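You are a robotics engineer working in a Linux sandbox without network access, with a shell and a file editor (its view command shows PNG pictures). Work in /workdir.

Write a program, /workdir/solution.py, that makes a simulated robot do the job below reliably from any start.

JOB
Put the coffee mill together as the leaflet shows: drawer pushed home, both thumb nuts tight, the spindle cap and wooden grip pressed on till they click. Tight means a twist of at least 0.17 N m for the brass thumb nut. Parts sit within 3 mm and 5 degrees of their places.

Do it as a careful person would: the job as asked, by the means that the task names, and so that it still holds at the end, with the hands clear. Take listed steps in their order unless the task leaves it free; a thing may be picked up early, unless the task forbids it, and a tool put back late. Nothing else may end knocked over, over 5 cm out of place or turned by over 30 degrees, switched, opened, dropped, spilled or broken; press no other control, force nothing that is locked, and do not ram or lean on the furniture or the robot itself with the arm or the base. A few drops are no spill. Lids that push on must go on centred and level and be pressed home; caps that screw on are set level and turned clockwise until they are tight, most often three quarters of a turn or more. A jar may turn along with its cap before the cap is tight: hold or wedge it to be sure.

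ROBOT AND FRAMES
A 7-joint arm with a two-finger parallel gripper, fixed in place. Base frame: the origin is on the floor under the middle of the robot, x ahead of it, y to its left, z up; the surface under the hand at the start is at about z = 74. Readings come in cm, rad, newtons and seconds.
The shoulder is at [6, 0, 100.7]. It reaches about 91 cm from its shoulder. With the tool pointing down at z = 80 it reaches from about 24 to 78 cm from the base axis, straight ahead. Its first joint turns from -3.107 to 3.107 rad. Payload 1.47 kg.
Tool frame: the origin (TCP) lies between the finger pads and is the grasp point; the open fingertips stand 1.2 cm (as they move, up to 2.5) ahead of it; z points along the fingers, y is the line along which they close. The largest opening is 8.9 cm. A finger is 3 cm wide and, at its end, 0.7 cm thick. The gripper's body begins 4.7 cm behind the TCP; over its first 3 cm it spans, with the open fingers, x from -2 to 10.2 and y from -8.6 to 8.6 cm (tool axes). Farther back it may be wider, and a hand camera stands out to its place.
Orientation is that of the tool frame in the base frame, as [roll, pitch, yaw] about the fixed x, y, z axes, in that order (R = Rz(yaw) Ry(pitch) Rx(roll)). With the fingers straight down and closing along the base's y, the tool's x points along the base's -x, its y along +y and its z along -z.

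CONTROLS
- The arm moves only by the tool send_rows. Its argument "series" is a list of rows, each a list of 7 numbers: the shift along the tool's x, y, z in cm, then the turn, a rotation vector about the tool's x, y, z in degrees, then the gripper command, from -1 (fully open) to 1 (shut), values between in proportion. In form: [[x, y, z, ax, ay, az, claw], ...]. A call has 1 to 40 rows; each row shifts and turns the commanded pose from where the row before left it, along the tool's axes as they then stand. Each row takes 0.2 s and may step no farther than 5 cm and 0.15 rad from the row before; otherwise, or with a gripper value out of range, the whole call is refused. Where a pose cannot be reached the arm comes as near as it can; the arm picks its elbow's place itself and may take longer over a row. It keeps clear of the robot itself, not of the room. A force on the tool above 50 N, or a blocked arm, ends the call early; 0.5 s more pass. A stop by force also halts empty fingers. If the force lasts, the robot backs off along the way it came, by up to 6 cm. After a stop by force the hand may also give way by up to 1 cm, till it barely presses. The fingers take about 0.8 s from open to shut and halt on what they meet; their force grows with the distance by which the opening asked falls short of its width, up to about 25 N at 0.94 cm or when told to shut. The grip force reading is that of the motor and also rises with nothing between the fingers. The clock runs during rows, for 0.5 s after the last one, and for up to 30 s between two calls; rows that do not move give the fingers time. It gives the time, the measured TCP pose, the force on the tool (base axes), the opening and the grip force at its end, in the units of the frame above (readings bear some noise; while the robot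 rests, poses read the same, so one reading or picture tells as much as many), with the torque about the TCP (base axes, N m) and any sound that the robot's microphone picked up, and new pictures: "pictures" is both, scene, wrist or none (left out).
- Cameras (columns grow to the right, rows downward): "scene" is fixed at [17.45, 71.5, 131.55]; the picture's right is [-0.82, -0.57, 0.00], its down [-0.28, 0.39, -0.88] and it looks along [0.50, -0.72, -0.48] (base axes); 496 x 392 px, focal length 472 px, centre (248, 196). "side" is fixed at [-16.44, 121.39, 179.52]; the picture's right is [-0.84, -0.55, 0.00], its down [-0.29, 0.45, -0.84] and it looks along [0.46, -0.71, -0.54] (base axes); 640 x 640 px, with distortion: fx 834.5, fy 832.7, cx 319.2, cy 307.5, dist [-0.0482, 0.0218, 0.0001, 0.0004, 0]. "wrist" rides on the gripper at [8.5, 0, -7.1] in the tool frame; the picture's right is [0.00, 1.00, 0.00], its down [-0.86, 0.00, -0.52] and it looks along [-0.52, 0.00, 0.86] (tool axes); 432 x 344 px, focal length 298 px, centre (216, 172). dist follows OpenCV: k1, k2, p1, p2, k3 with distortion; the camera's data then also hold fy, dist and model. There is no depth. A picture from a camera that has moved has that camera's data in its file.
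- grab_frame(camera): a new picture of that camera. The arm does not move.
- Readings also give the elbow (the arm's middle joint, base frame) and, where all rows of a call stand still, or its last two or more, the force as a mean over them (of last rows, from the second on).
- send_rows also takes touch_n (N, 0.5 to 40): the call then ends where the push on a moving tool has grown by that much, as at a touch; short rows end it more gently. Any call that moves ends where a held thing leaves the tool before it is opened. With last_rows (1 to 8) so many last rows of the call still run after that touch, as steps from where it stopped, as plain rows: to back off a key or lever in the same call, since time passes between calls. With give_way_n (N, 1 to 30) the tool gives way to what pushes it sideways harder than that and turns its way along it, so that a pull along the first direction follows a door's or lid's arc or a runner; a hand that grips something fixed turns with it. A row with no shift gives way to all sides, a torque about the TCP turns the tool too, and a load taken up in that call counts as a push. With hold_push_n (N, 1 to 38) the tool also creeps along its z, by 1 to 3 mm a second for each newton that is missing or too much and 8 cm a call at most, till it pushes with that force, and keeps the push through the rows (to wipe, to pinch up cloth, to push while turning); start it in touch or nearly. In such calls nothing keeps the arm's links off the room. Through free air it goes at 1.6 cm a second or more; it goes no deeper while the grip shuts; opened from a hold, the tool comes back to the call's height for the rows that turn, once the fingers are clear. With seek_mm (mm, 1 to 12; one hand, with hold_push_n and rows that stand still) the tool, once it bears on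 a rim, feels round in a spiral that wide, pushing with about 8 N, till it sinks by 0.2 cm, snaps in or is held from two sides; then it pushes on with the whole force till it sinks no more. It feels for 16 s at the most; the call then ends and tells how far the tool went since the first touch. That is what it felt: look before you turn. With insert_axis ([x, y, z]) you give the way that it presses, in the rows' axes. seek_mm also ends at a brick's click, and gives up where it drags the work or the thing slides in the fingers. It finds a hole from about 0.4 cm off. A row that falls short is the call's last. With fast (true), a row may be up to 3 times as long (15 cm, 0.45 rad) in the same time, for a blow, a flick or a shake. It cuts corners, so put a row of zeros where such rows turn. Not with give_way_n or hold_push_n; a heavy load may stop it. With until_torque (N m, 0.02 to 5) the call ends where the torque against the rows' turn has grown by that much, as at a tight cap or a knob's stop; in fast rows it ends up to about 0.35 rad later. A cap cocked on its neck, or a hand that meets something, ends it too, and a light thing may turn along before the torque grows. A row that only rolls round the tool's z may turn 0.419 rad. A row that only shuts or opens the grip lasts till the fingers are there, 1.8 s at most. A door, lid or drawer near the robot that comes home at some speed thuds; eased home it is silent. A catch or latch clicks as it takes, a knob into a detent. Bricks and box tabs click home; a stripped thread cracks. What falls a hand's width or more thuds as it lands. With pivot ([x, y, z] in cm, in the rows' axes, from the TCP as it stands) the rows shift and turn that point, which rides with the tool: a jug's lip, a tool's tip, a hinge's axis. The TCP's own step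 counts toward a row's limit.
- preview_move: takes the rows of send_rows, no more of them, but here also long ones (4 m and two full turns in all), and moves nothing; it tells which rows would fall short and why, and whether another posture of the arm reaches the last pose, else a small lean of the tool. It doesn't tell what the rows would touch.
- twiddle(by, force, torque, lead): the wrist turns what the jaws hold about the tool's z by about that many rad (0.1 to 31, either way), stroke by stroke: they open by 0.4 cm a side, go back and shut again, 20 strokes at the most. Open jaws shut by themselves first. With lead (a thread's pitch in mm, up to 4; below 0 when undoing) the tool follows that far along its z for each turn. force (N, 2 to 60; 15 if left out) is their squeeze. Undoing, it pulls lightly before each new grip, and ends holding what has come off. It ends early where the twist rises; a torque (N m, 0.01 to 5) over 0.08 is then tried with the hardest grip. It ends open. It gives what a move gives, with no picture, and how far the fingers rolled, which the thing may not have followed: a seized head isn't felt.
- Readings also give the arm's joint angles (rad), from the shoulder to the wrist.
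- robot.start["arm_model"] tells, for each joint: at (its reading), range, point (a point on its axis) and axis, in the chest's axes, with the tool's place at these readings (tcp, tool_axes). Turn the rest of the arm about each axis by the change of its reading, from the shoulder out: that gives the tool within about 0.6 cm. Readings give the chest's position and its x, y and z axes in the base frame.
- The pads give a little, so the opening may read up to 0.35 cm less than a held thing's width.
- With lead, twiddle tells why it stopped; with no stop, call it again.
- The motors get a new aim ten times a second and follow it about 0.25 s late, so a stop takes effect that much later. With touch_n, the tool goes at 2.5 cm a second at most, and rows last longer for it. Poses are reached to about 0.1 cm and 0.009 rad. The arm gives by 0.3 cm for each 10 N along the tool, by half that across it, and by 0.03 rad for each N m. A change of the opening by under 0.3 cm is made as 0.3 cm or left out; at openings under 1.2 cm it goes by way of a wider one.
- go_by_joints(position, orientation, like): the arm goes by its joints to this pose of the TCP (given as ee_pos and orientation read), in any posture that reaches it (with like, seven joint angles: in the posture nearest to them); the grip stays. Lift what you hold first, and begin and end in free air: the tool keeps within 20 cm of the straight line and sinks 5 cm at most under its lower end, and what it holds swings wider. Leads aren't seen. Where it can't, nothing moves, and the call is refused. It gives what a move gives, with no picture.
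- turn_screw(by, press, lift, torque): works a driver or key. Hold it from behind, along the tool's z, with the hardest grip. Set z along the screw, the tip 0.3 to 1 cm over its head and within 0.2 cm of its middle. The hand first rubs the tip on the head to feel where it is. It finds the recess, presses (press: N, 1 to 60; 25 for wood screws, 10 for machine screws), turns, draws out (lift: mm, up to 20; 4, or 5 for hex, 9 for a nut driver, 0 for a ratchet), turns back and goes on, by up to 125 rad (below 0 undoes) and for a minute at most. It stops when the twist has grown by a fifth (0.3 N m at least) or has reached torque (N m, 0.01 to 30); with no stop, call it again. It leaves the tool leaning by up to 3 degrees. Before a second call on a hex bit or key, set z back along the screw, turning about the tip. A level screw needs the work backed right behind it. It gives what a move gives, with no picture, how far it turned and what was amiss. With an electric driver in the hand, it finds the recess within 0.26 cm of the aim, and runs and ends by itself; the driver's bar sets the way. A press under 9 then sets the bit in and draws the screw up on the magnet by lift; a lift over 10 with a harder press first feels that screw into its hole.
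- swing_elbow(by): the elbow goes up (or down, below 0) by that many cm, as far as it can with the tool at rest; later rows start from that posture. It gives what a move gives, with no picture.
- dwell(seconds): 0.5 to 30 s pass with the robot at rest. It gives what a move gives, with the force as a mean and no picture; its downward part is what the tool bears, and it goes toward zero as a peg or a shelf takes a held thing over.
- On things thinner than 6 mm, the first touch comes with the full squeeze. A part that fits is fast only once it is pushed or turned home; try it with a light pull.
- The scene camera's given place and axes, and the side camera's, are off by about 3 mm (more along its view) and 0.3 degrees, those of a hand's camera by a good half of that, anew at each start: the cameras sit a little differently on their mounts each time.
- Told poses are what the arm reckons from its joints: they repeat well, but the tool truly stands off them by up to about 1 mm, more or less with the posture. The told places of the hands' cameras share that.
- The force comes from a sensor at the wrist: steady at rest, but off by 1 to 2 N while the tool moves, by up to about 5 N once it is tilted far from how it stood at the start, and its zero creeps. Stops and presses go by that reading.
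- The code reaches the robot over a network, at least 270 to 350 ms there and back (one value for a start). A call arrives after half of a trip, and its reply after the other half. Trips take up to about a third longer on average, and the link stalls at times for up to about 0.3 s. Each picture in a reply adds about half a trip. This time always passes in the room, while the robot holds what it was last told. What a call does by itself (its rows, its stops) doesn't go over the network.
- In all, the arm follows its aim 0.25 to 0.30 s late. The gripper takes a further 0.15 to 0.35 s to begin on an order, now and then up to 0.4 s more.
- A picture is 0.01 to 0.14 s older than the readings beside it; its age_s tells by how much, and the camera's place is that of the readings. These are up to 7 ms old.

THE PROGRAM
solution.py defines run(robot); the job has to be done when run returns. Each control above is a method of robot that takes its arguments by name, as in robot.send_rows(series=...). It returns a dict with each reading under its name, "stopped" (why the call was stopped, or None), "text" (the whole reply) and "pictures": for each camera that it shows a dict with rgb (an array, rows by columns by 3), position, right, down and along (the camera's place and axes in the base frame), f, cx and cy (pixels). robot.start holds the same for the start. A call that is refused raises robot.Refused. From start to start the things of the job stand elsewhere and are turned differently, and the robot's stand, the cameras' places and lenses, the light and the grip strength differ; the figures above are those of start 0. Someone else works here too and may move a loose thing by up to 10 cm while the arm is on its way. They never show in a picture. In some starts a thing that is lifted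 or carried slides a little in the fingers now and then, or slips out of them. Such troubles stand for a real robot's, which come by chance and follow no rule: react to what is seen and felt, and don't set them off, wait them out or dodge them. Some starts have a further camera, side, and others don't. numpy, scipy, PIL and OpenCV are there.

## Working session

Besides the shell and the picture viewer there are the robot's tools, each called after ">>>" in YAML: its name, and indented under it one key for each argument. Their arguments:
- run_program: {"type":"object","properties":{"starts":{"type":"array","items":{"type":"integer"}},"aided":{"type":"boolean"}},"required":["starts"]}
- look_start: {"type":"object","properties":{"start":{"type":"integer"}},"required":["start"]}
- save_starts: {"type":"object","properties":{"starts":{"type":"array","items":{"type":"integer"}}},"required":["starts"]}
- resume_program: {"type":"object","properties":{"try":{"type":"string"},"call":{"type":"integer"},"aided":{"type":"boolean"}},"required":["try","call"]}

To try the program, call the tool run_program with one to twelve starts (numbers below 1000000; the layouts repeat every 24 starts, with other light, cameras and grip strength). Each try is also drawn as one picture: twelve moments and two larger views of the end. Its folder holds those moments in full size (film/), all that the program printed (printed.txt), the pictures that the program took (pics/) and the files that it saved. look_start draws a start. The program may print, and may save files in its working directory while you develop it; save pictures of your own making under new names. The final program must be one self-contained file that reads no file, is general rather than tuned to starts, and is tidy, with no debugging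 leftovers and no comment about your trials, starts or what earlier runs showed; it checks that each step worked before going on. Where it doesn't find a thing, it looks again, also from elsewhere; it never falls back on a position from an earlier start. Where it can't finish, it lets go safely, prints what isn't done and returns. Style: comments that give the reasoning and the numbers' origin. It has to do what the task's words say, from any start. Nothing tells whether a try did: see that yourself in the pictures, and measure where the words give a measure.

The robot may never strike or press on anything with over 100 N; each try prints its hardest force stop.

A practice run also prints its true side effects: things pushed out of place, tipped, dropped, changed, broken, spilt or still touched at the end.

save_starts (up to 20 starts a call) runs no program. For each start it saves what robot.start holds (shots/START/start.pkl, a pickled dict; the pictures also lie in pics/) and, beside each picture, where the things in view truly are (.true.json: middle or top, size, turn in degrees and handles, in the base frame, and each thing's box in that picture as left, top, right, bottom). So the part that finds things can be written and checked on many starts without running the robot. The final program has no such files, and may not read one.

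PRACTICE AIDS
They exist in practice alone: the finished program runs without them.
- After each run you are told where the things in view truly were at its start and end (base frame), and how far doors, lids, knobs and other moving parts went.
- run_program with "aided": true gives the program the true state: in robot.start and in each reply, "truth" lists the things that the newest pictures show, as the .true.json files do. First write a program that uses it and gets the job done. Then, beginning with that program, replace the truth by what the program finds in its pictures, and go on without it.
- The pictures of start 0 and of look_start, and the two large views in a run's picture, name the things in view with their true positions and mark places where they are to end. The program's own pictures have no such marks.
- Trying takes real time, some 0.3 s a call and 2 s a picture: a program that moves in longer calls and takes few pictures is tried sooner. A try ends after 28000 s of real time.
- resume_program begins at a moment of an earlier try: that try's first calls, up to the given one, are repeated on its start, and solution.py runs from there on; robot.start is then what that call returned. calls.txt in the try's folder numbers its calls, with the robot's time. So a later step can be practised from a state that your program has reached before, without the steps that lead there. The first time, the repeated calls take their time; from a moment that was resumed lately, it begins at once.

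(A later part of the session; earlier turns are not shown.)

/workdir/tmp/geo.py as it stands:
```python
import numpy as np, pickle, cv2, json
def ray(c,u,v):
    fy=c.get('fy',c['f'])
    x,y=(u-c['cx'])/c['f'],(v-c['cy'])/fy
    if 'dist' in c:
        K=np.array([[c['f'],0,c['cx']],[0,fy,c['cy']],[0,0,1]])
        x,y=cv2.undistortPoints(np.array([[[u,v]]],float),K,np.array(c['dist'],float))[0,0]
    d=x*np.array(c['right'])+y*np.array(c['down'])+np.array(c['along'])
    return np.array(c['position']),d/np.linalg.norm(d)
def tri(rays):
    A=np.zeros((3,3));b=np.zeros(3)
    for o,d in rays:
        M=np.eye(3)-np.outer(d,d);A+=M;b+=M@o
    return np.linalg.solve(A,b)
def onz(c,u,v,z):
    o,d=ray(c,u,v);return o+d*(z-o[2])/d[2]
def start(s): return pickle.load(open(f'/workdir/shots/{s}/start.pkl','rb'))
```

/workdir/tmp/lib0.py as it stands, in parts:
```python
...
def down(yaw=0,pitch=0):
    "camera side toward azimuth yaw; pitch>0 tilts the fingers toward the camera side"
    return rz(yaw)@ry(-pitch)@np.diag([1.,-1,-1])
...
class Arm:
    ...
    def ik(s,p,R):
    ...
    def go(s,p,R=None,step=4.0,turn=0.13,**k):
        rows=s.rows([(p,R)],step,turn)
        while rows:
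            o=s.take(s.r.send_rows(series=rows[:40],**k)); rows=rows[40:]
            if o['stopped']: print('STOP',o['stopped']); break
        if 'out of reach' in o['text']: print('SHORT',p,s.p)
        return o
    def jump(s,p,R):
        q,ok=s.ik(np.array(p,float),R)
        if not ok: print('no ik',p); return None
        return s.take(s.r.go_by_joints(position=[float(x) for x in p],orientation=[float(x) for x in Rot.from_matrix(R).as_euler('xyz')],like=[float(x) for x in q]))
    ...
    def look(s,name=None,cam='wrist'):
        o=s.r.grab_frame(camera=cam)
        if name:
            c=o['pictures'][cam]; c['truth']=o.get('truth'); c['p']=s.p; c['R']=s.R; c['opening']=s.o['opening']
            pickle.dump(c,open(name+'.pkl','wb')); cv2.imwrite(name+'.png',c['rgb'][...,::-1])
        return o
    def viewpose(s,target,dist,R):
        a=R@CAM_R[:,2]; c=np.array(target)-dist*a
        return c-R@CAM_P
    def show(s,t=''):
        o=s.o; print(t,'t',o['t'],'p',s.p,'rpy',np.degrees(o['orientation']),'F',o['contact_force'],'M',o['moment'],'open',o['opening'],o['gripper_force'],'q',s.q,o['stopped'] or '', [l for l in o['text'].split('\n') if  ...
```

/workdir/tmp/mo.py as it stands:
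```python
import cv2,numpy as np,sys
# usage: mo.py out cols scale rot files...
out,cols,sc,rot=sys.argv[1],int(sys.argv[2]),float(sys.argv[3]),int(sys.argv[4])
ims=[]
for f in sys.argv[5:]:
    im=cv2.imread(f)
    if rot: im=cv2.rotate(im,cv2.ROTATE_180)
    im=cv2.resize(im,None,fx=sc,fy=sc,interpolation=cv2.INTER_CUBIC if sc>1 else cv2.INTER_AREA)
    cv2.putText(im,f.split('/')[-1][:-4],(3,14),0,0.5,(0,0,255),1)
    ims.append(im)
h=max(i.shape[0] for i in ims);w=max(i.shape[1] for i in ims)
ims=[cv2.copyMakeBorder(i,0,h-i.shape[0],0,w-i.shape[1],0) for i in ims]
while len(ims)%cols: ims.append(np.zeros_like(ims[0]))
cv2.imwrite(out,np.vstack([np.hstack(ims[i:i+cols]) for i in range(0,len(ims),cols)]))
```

View /workdir/tmp/z.png

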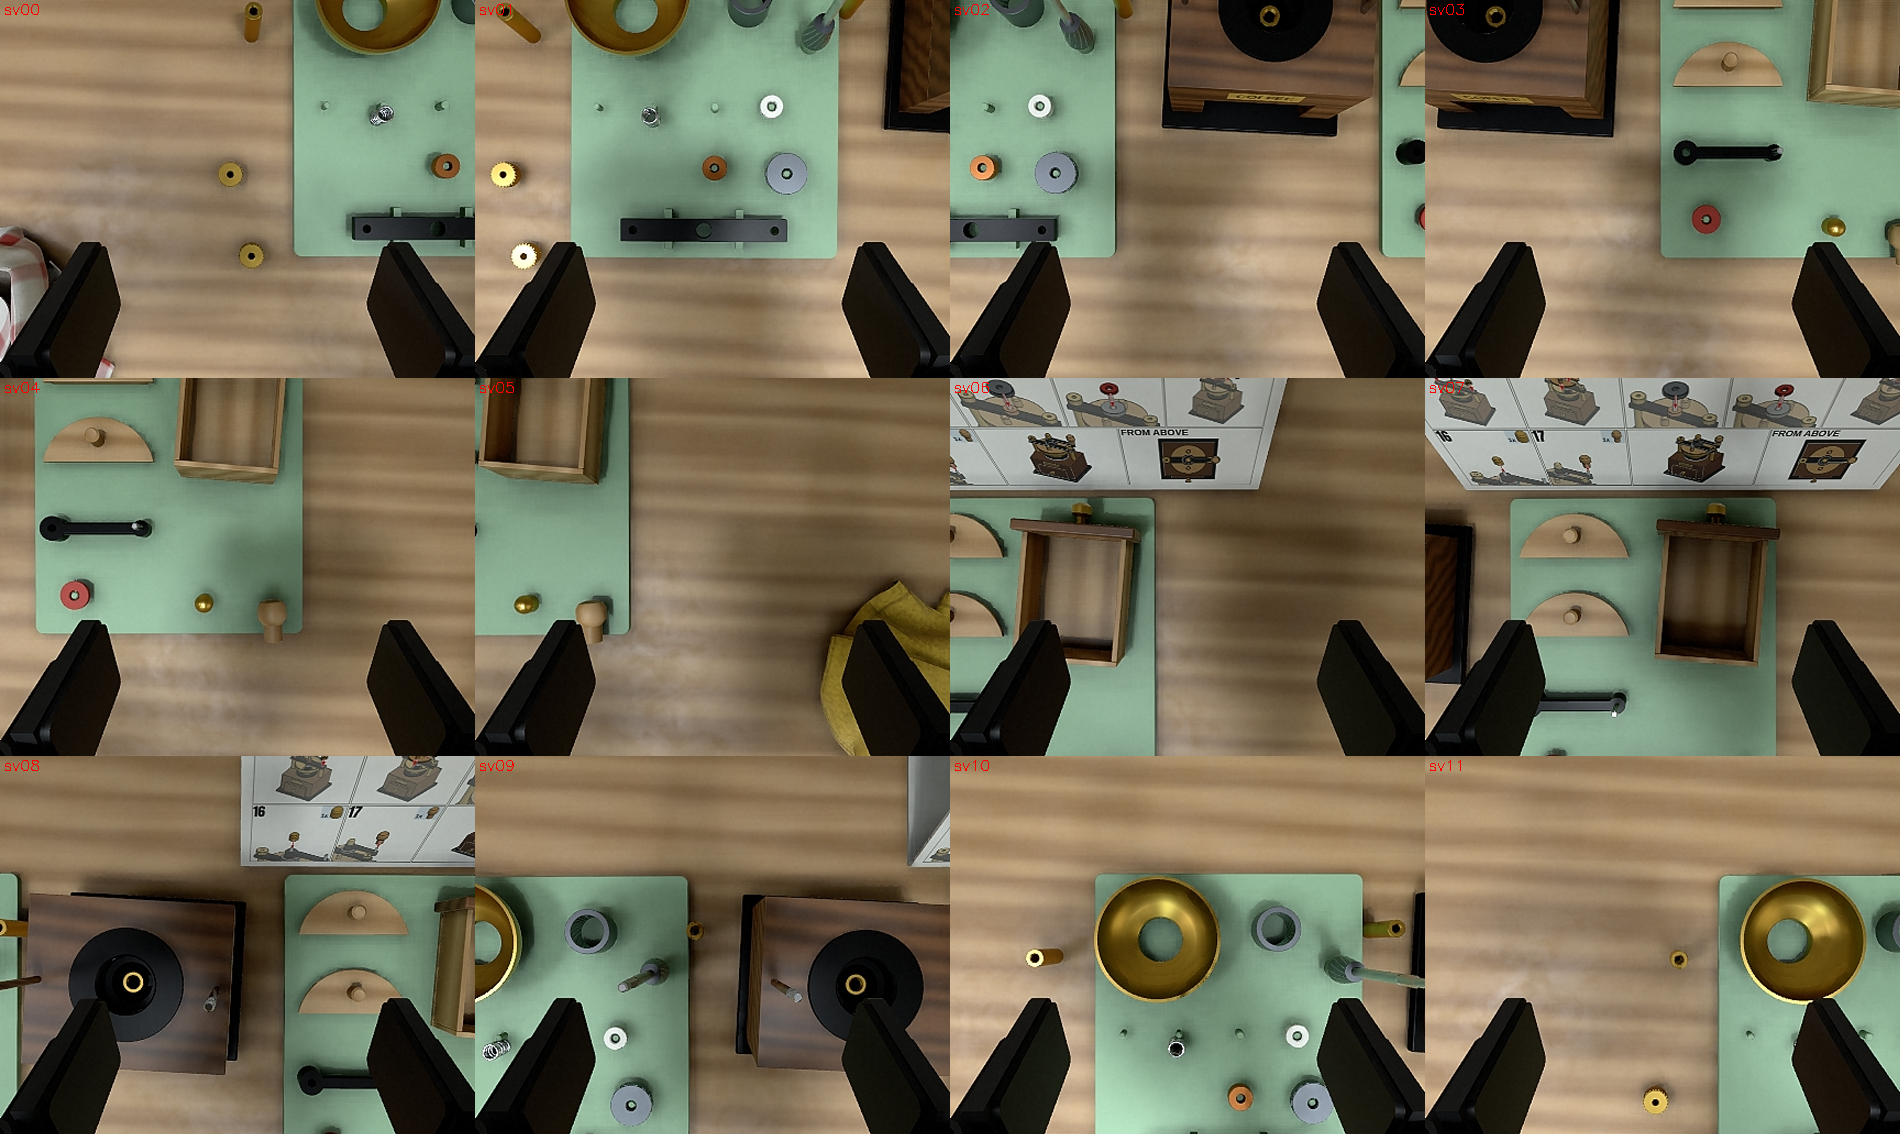

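View /workdir/tmp/z2.png

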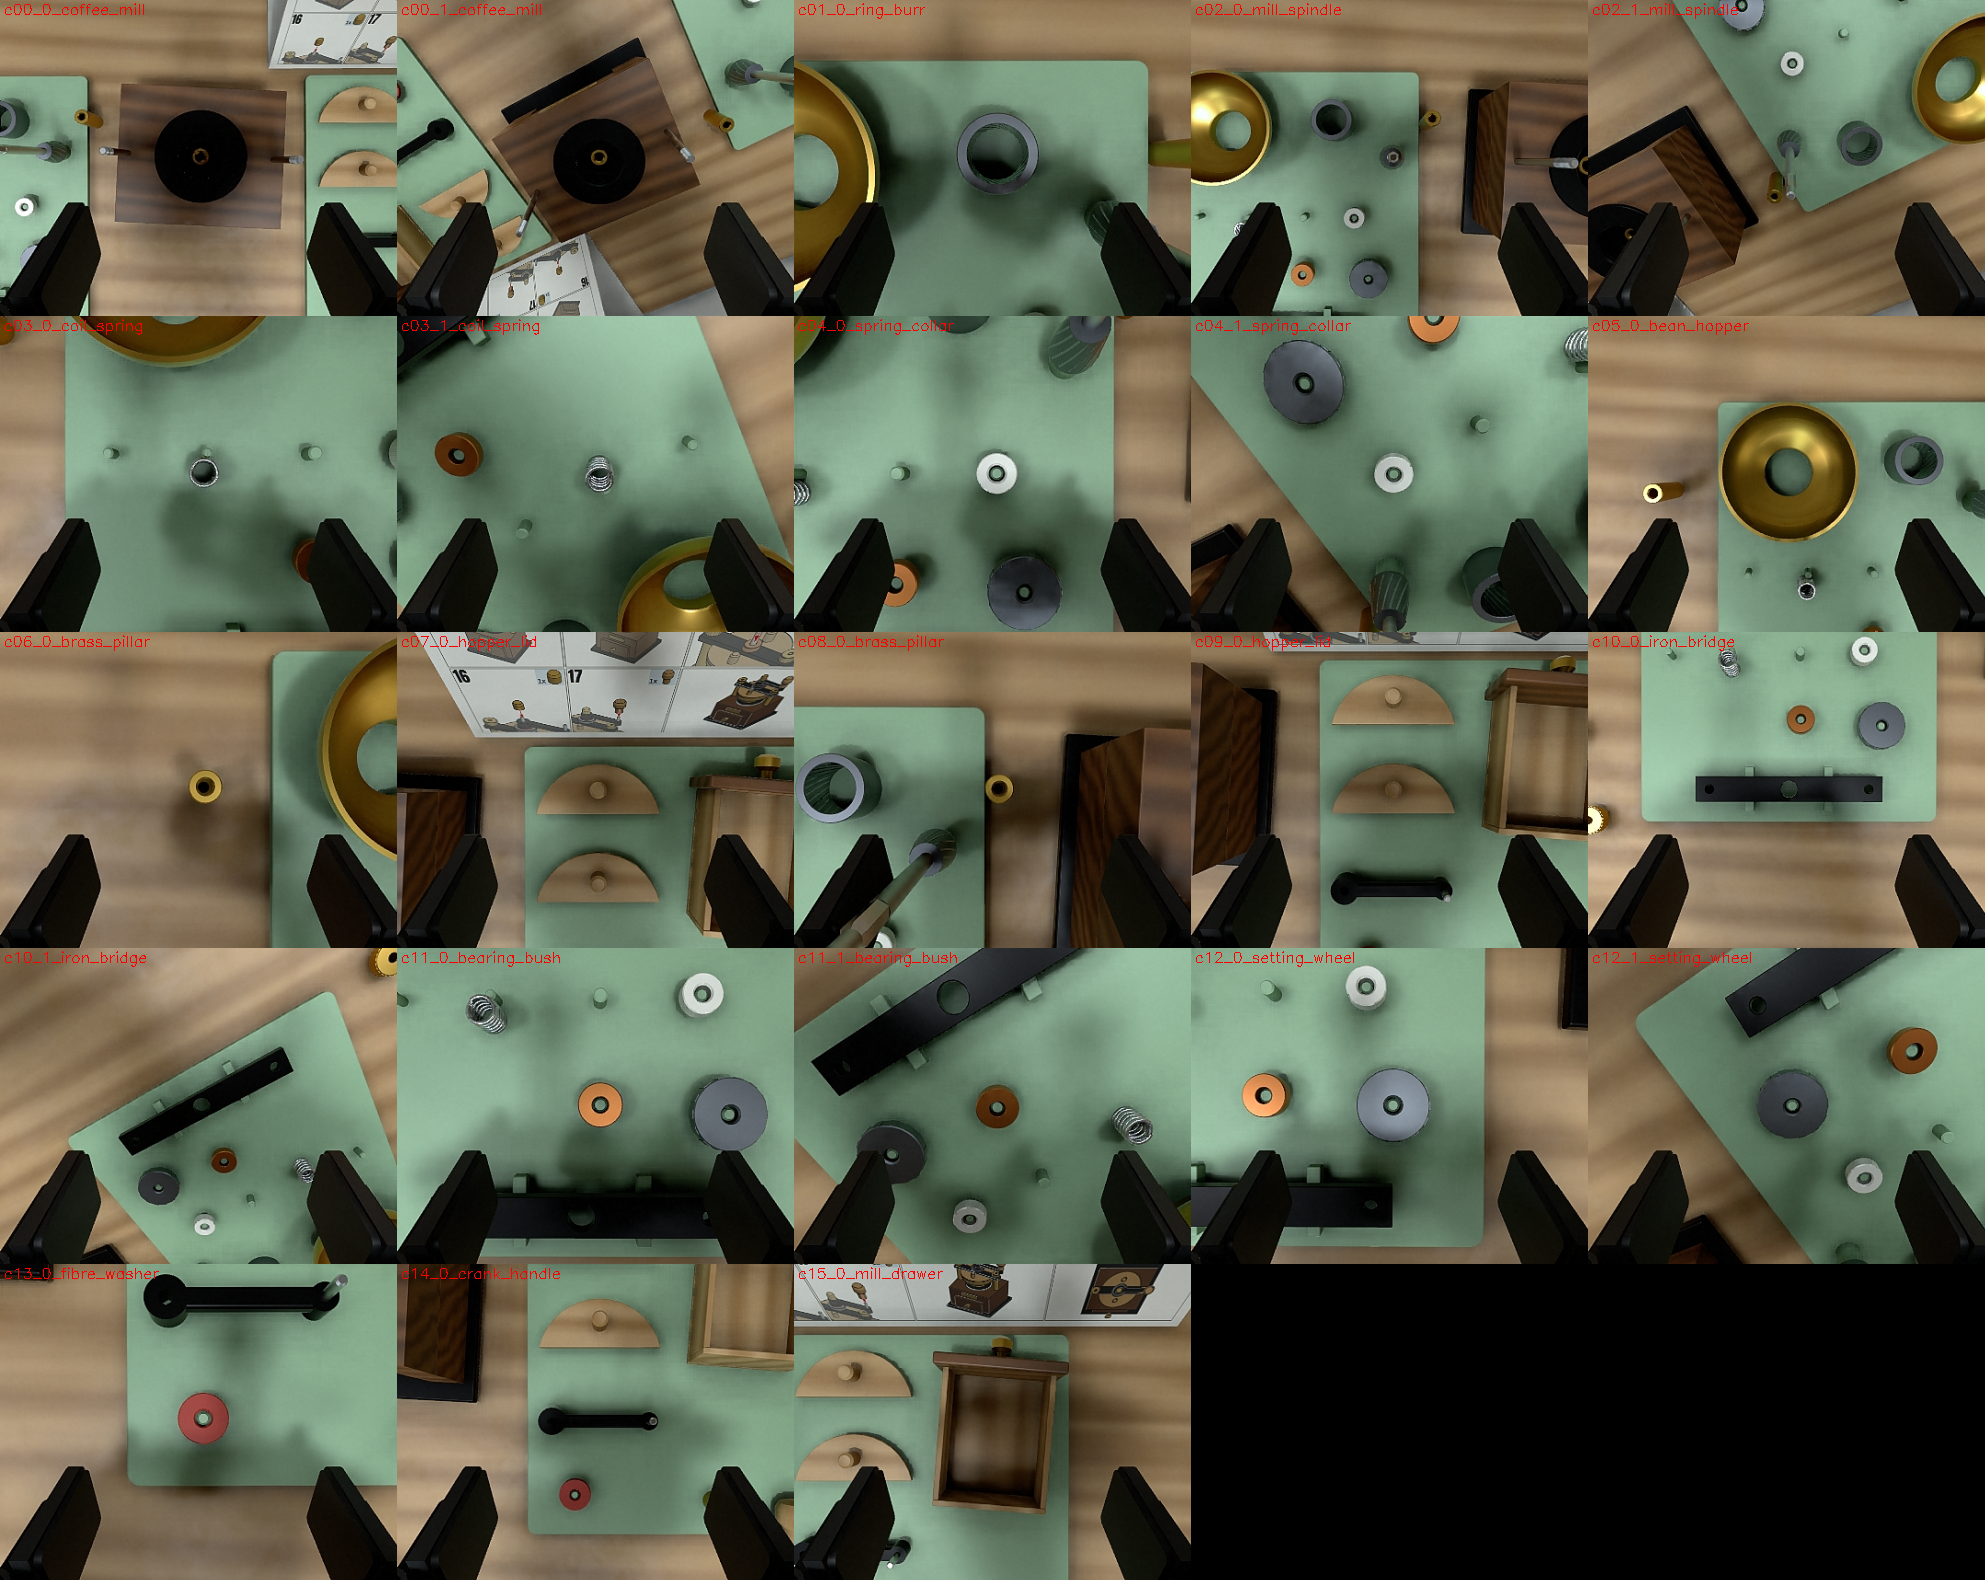

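```bash
cd /workdir; cat tmp/lib0.py > solution.py; cat >> solution.py <<'E'
def run(robot):
    A=Arm(robot)
    def low(name,c,d,el,az,z0=100):
        # camera looks along azimuth az at elevation el, from below the hand
        R=down(az+180,-(59-el)); p=A.viewpose(c,d,R)
        hi=p.copy(); hi[2]=max(z0,p[2])
        if not A.ik(p,R)[1]: print('skip',name); return
        if A.p[2]<z0: A.go([A.p[0],A.p[1],z0])
        if not A.jump(hi,R): return
        A.go(p,R); A.show(name); A.look(name)
    low('l_grip',[49.6,-43,75.5],16,25,-10)
    low('l_grip2',[49.6,-43,75.5],16,25,-85)
    low('l_cap',[51,-36.5,75.5],16,25,-10)
    low('l_washer',[52,-24,75.5],16,22,-5)
    low('l_crank',[58.5,-26,76],18,22,-3)
    low('l_crankhub',[58.5,-22,76.5],14.5,60,-3)
    low('l_lid',[67.3,-26,76],19,22,-3)
    low('l_mill',[62,-6,80],22,15,15)
    low('l_millfront',[62,-6,77],20,20,15)
    low('l_studs',[68.6,-6.4,86],18,10,15)
    low('l_hole',[68.6,-6.4,82],19,60,15)
    low('l_spindle',[69.5,10.5,82],22,8,-5)
    low('l_spindletop',[69.5,10.5,86],13,12,-5)
    low('l_bush',[57,20,75.5],17,22,0)
    low('l_bridge',[51,21,76],18,22,0)
    low('l_nut',[56,36.5,74.5],16,25,10)
    low('l_hopper',[72.3,27.8,76.9],22,17,5)
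    low('l_drawer',[70.7,-39.4,77.2],24,20,-15)
    for i,(y,z,x) in enumerate([(-30,93,87.5),(-44,93,87.5),(-30,82,83),(-44,82,83)]):
        low(f'leaf{i}',[x,y,z],19,22,-8,z0=100)
    A.go([A.p[0]-10,A.p[1],100])
E
```

```text
(no output)
```

>>> run_program:
  starts: [13]

```text
start 13: the program ran to its end; ended at 149 s after 84 calls; force stops 0; side effects: none; picture: runs/005_start13/film.png
truly, at the start (base frame, cm): coffee mill middle [68.6, -6.4, 81.9], turned -93.0 degrees; ring burr middle [73.3, 16.7, 76.1], turned 145.0 degrees; mill spindle middle [69.5, 10.5, 81.4], turned -90.0 degrees; coil spring middle [61.9, 26.2, 75.8], turned 46.0 degrees; spring collar middle [63.0, 14.5, 75.8], turned -90.0 degrees; bean hopper middle [72.3, 27.8, 76.9], turned -90.0 degrees; brass pillar middle [70.6, 38.7, 76.3], turned 28.0 degrees; hopper lid middle [75.1, -26.2, 75.9], turned -90.0 degrees; brass pillar middle [73.3, 6.6, 76.3], turned 100.0 degrees; hopper lid middle [67.3, -26.2, 75.9], turned -90.0 degrees; iron bridge middle [51.0, 21.0, 76.0], turned -90.0 degrees; bearing bush middle [57.0, 20.0, 75.5], turned -90.0 degrees; setting wheel middle [56.5, 13.0, 75.8], turned -90.0 degrees; fibre washer middle [52.0, -24.0, 75.7], turned -90.0 degrees; crank handle middle [58.5, -26.0, 76.4], turned -90.0 degrees; mill drawer middle [70.7, -39.4, 77.2], turned 85.0 degrees
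truly, at the end (base frame, cm): coffee mill middle [68.6, -6.4, 81.9], turned -93.0 degrees; ring burr middle [73.3, 16.7, 76.1], turned 145.0 degrees; mill spindle middle [69.5, 10.5, 81.4], turned -90.0 degrees; coil spring middle [61.9, 26.2, 75.8], turned 46.0 degrees; spring collar middle [63.0, 14.5, 75.8], turned -90.0 degrees; bean hopper middle [72.3, 27.8, 76.9], turned -90.0 degrees; brass pillar middle [70.6, 38.7, 76.3], turned 28.0 degrees; hopper lid middle [75.1, -26.2, 75.9], turned -90.0 degrees; brass pillar middle [73.3, 6.6, 76.3], turned 100.0 degrees; hopper lid middle [67.3, -26.2, 75.9], turned -90.0 degrees; iron bridge middle [51.0, 21.0, 76.0], turned -90.0 degrees; bearing bush middle [57.0, 20.0, 75.5], turned -90.0 degrees; setting wheel middle [56.5, 13.0, 75.8], turned -90.0 degrees; fibre washer middle [52.0, -24.0, 75.7], turned -90.0 degrees; crank handle middle [58.5, -26.0, 76.4], turned -90.0 degrees; mill drawer middle [70.7, -39.4, 77.2], turned 85.0 degrees
q [-0.64  0.45  0.27  2.06  1.22  0.12  1.57]  []
l_mill t 55.5 p [52.22 -8.65 86.47] rpy [-179.91   44.   -165.01] F [-0.5, 0.0, -0.3] M [0.01, -0.06, -0.01] open 8.89 0.1 q [-0.14 -0.01 -0.06  2.51  1.81  0.32  0.98]  []
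l_millfront t 61.2 p [54.65 -8.06 83.58] rpy [-179.91   39.08 -164.9 ] F [-0.2, -0.1, -0.9] M [0.03, -0.08, 0.0] open 8.89 0.1 q [-0.08  0.14 -0.06  2.41  1.75  0.26  1.07]  []
l_studs t 67.2 p [62.12 -8.15 90.89] rpy [ 179.91   49.39 -165.41] F [0.0, 0.0, 0.1] M [-0.02, 0.04, 0.0] open 8.89 0.0 q [-0.07  0.15 -0.08  2.23  1.75  0.32  1.11]  []
l_hole t 73.6 p [67.52 -6.67 91.15] rpy [-179.85   -0.69 -165.01] F [-0.3, 0.3, 0.4] M [-0.05, -0.04, 0.0] open 8.89 0.1 q [-0.07  0.56 -0.06  1.42  0.03  1.17  2.76]  []
l_spindle t 83.7 p [58.65 11.57 87.13] rpy [179.91  51.11 175.33] F [-0.1, 0.4, -0.4] M [-0.05, -0.04, -0.04] open 8.89 0.0 q [ 0.08  0.16  0.13  2.3  -2.23  0.3  -0.72]  []
l_spindletop t 89.7 p [67.8  10.66 89.99] rpy [179.91  46.98 174.69] F [0.0, 0.0, -0.2] M [0.0, -0.01, 0.0] open 8.89 0.0 q [ 0.25  0.35 -0.16  2.   -1.65  0.1  -1.32]  []
l_bush t 95.6 p [52.28 19.99 81.28] rpy [-180.02   37.01  179.91] F [-0.1, 0.5, -0.5] M [-0.06, -0.05, -0.05] open 8.89 0.1 q [ 0.34  0.24  0.03  2.34 -1.77  0.23 -1.07]  []
l_bridge t 101.5 p [45.43 21.07 82.12] rpy [ 179.91   37.01 -179.91] F [-0.3, -0.2, 0.2] M [0.02, -0.01, 0.01] open 8.89 0.1 q [ 0.33  0.06  0.15  2.54 -1.73  0.29 -1.01]  []
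l_nut t 108.7 p [52.6  35.81 80.1 ] rpy [-179.51   34.09 -169.42] F [-0.2, 0.0, -0.6] M [-0.01, -0.07, 0.01] open 8.89 0.1 q [ 0.82  0.46 -0.2   2.08 -1.21  0.2  -1.5 ]  []
l_hopper t 117.1 p [62.5  26.76 83.61] rpy [-179.68   42.11 -174.81] F [0.0, 0.4, -0.2] M [-0.05, 0.0, -0.04] open 8.89 0.2 q [ 0.61  0.48 -0.24  1.97 -1.53  0.13 -1.3 ]  []
l_drawer t 127.8 p [ 59.65 -36.44  85.25] rpy [-179.79   39.02  164.9 ] F [-0.6, -0.1, -0.5] M [-0.01, -0.09, 0.02] open 8.89 0.1 q [-0.81  0.5   0.28  1.96  0.98  0.09  1.85]  []
leaf0 t 133.4 p [ 80.94 -29.12  99.55] rpy [179.79  37.13 172.12] F [-0.2, 0.1, 0.0] M [-0.02, -0.01, -0.01] open 8.89 0.1 q [-0.39  0.81 -0.02  1.04  0.28  0.68  2.72]  []
skip leaf1
leaf2 t 138.4 p [ 76.45 -29.15  88.41] rpy [-179.62   36.9   172.  ] F [-0.6, 0.2, -0.8] M [-0.04, -0.11, -0.01] open 8.89 0.0 q [-0.45  0.75  0.07  1.46  0.35  0.33  2.56]  []
leaf3 t 145.9 p [ 76.49 -43.09  88.71] rpy [-179.91   37.07  172.29] F [0.0, 0.3, -0.4] M [-0.05, -0.02, -0.03] open 8.89 0.1 q [-0.61  1.07  0.03  0.88  0.41  0.65  2.41]  []
```

```bash
cd /workdir/runs/005_start13; python3 ../../tmp/mo.py ../../tmp/z.png 4 1.15 1 l_*.png;  python3 ../../tmp/mo.py ../../tmp/z2.png 3 1.5 1 leaf*.png
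```

```text
(no output)
```

View /workdir/tmp/z.png

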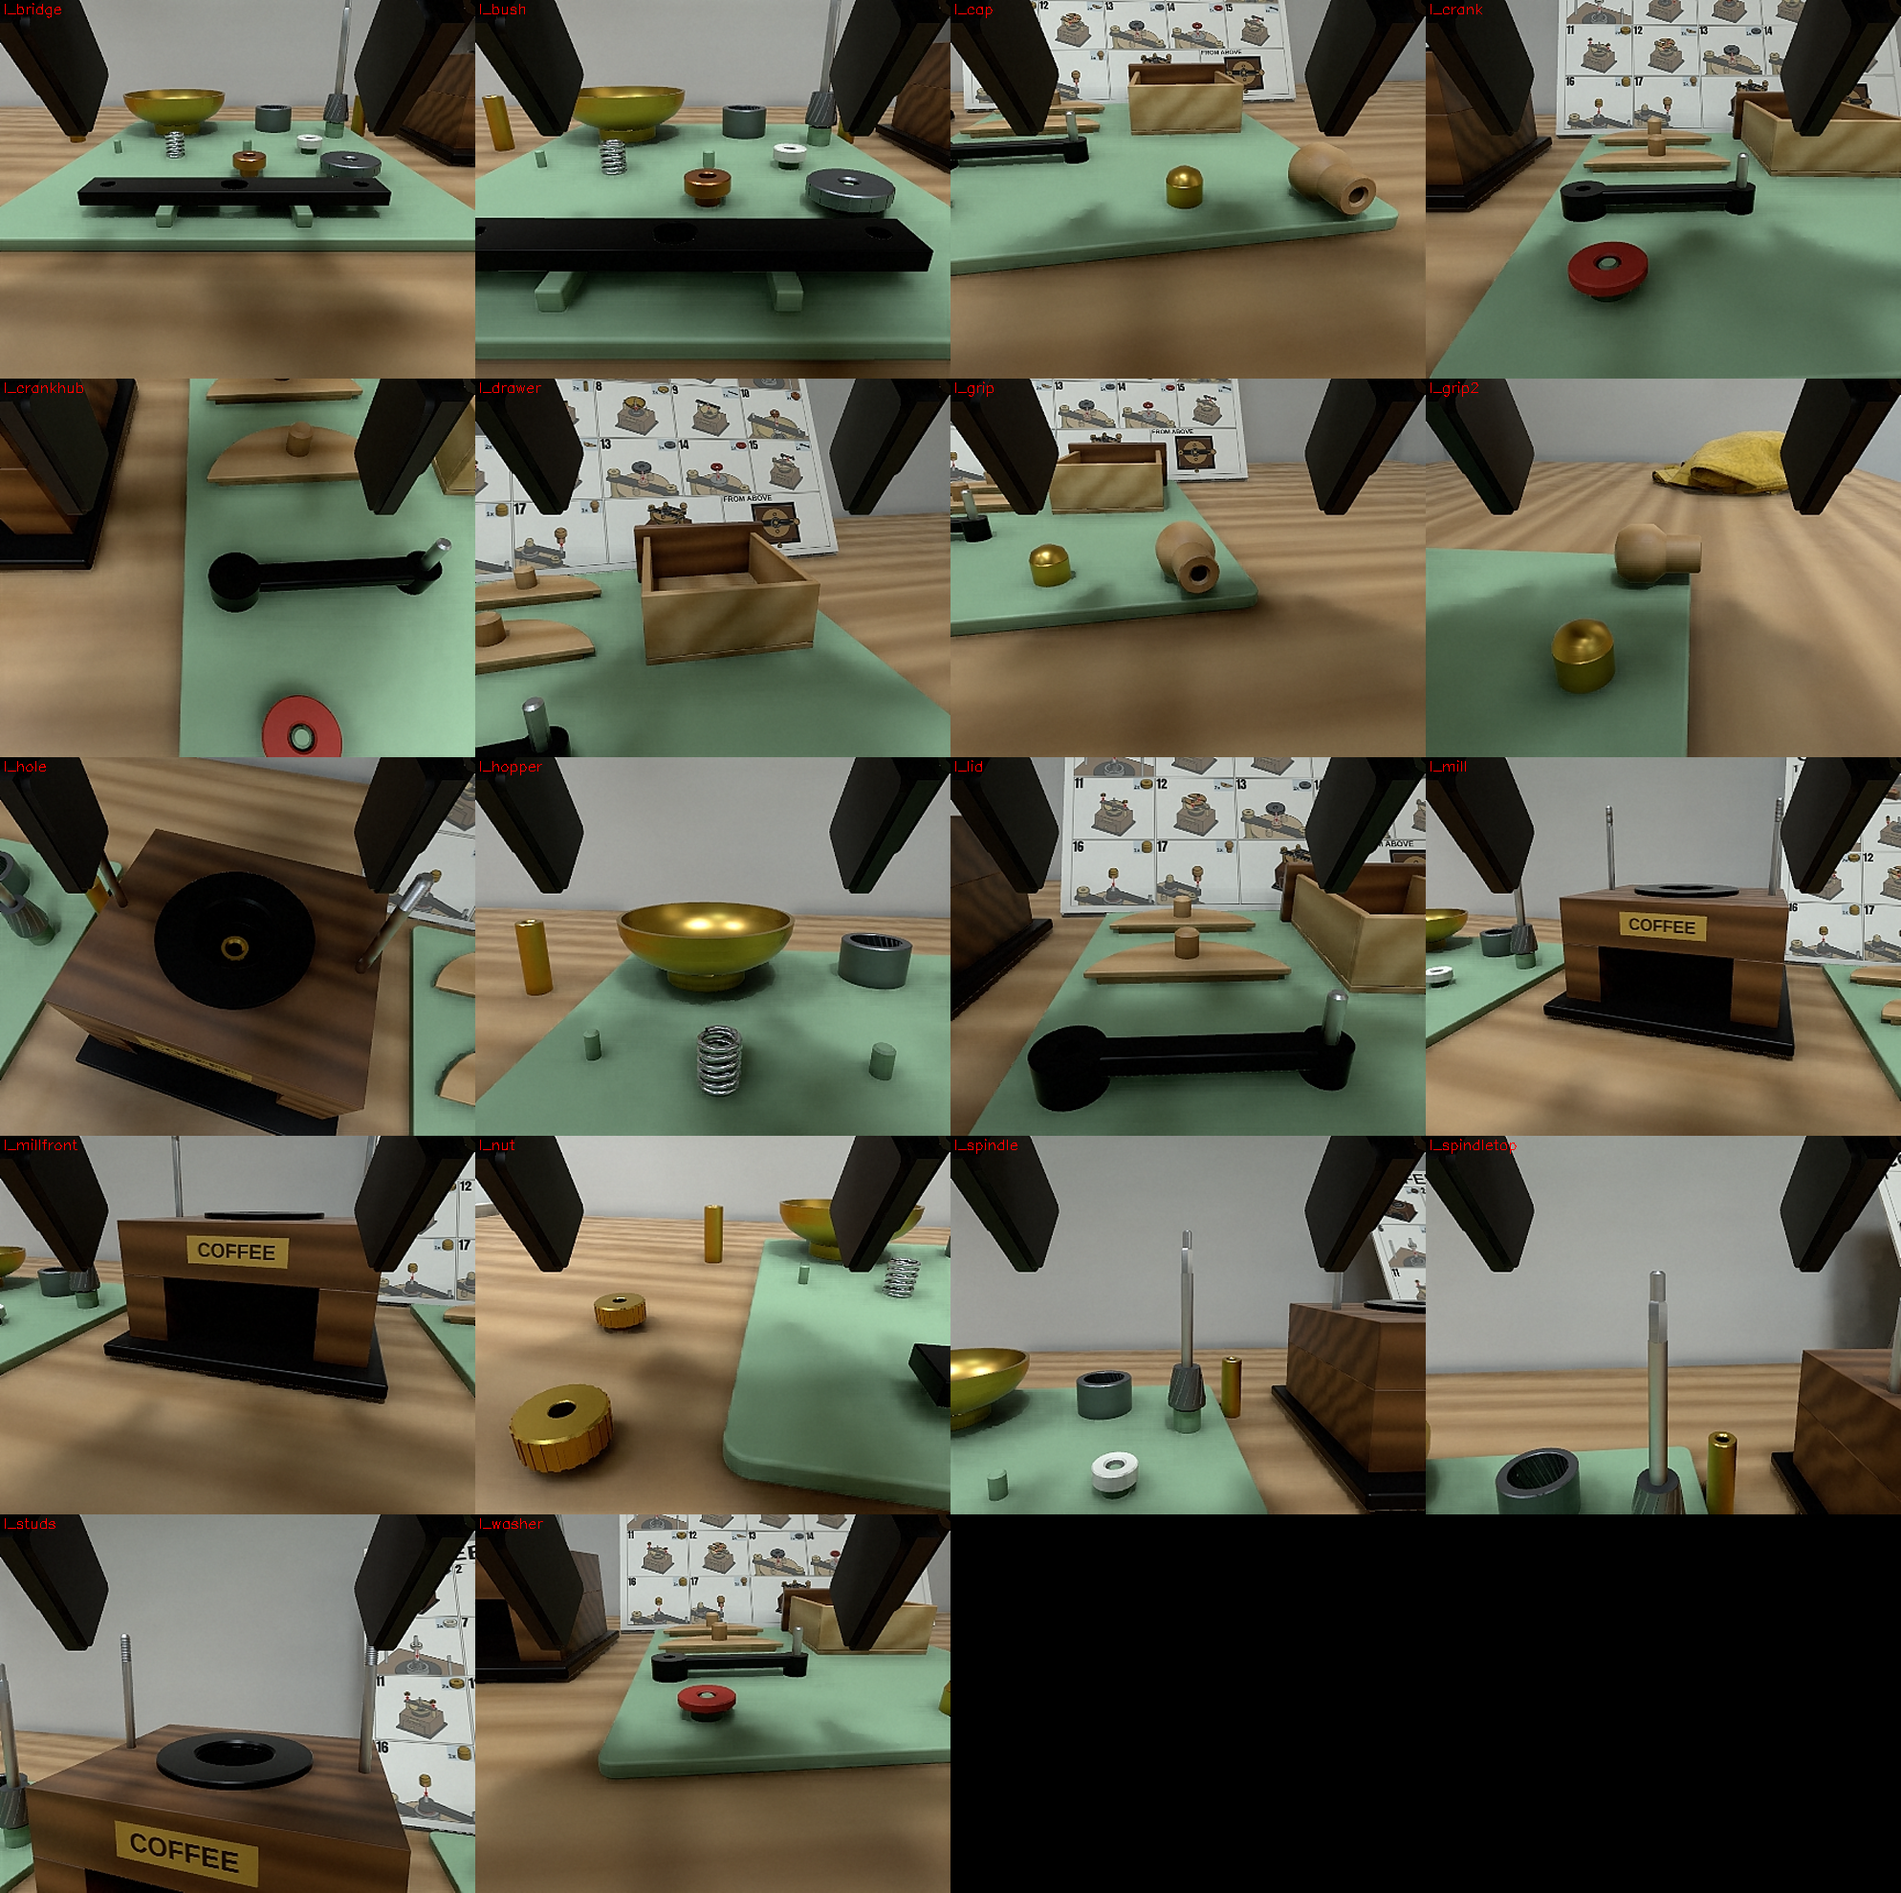

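View /workdir/tmp/z2.png

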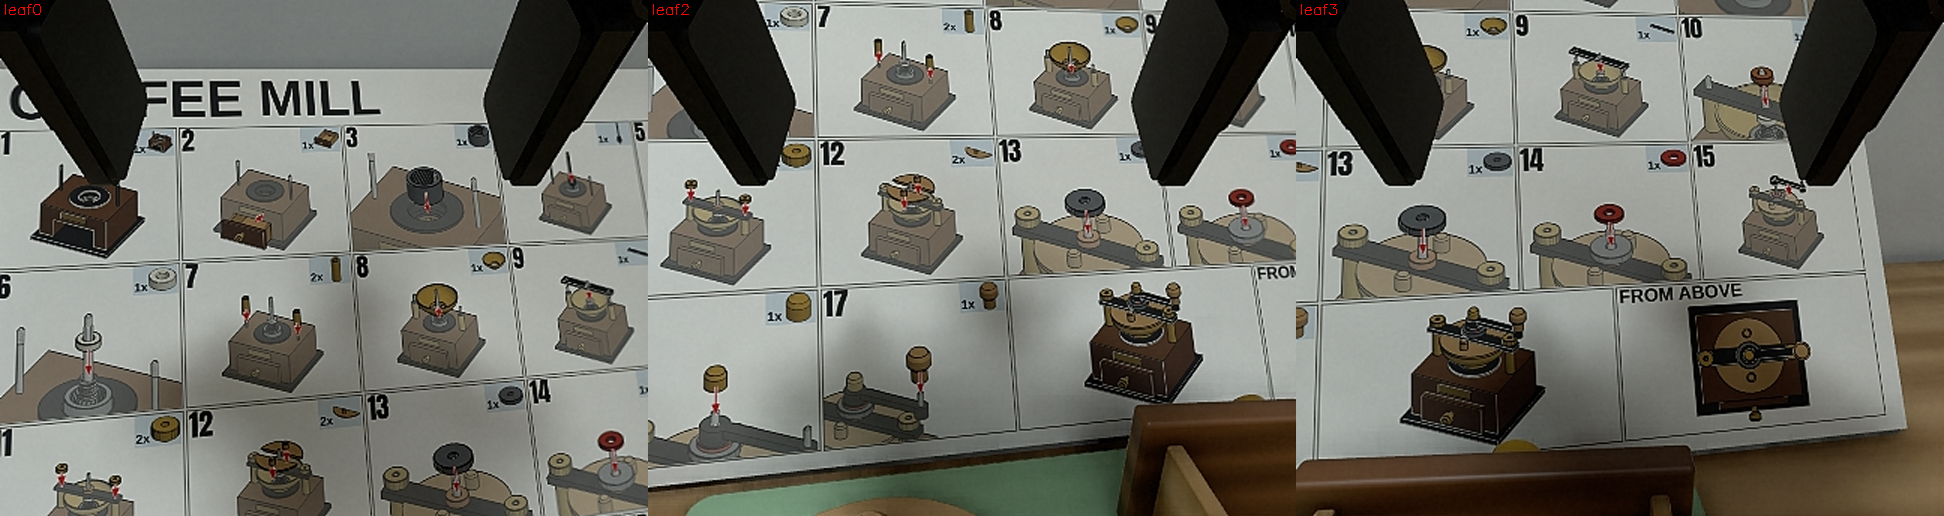

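```bash
cd /workdir; cat >> tmp/geo.py <<'E'
def load(f): return pickle.load(open(f,'rb'))
def proj(c,P):
    d=np.asarray(P,float)-c['position'];z=d@c['along']
    return np.stack([c['cx']+c['f']*(d@c['right'])/z,c['cy']+c['f']*(d@c['down'])/z],-1)
def rect(c,o,eu,ev,ur,vr,s=60,gamma=1.0,grid=True,tick=1.0):
    "plane picture: u to the right, v upward"
    u=np.arange(ur[0],ur[1],1/s);v=np.arange(vr[1],vr[0],-1/s)
    P=np.array(o,float)+u[None,:,None]*np.array(eu,float)+v[:,None,None]*np.array(ev,float)
    q=proj(c,P).astype(np.float32)-0.5
    im=cv2.remap(c['rgb'][...,::-1],q[...,0],q[...,1],cv2.INTER_CUBIC)
    im=(255*(im/255.)**gamma).astype(np.uint8)
    if grid:
        ov=im.copy()
        for a in np.arange(np.ceil(ur[0]/tick),ur[1]/tick)*tick:
            x=int(round((a-ur[0])*s));cv2.line(ov,(x,0),(x,im.shape[0]),(255,255,0),1);cv2.putText(im,f'{a:g}',(x+1,10),0,.35,(0,0,255),1)
        for a in np.arange(np.ceil(vr[0]/tick),vr[1]/tick)*tick:
            y=int(round((vr[1]-a)*s));cv2.line(ov,(0,y),(im.shape[1],y),(255,255,0),1);cv2.putText(im,f'{a:g}',(1,y-2),0,.35,(0,0,255),1)
        im=cv2.addWeighted(ov,.3,im,.7,0)
    return im
def side(c,xy,ur,vr,**k):
    d=np.r_[np.array(xy)-c['position'][:2],0];d/=np.linalg.norm(d)
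    return rect(c,[*xy,0],np.cross(d,[0,0,1]),[0,0,1],ur,vr,**k)
def top(c,xyz,w,h=None,yaw=0,**k):
    h=h or w;a=np.radians(yaw)
    return rect(c,xyz,[np.sin(a),-np.cos(a),0],[np.cos(a),np.sin(a),0],(-w,w),(-h,h),**k)
def tile(ims,W=1900,out='/workdir/tmp/z.png'):
    rows=[[]];w=0
    for i in ims:
        if w+i.shape[1]>W and rows[-1]: rows.append([]);w=0
        rows[-1].append(i);w+=i.shape[1]+4
    R=[]
    for r in rows:
        h=max(i.shape[0] for i in r)
        R.append(np.hstack([cv2.copyMakeBorder(i,0,h-i.shape[0]+4,0,4,0) for i in r]))
    w=max(i.shape[1] for i in R)
    cv2.imwrite(out,np.vstack([cv2.copyMakeBorder(i,0,0,0,w-i.shape[1],0) for i in R]))
E
cat > tmp/a.py <<'E'
from geo import *
L=lambda n:load(f'../runs/005_start13/{n}.pkl')
import glob
C=lambda n:load(glob.glob(f'../runs/004_start13/{n}*.pkl')[0])
ims=[side(L('l_spindle'),[69.5,10.5],(-2,2),(74,89),s=50),
side(L('l_spindletop'),[69.5,10.5],(-1.5,1.5),(83,89),s=125),
top(C('c02_0'),[69.5,10.5,86.8],1.2,s=120,tick=.5),
rect(L('l_studs'),[68.6+.0,-6.4,0],[-.05,-1,0],[0,0,1],(-9,9),(81,91),s=50),
rect(L('l_millfront'),[62.4,-6.1,0],[-.05,-1,0],[0,0,1],(-9.5,9.5),(73,84),s=45,gamma=.6),
top(C('c00_0'),[68.6,-6.4,83.0],9,7.5,yaw=-3,s=45,gamma=.45),
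]
tile(ims)
E
cd tmp; python3 a.py
```

```text
(no output)
```

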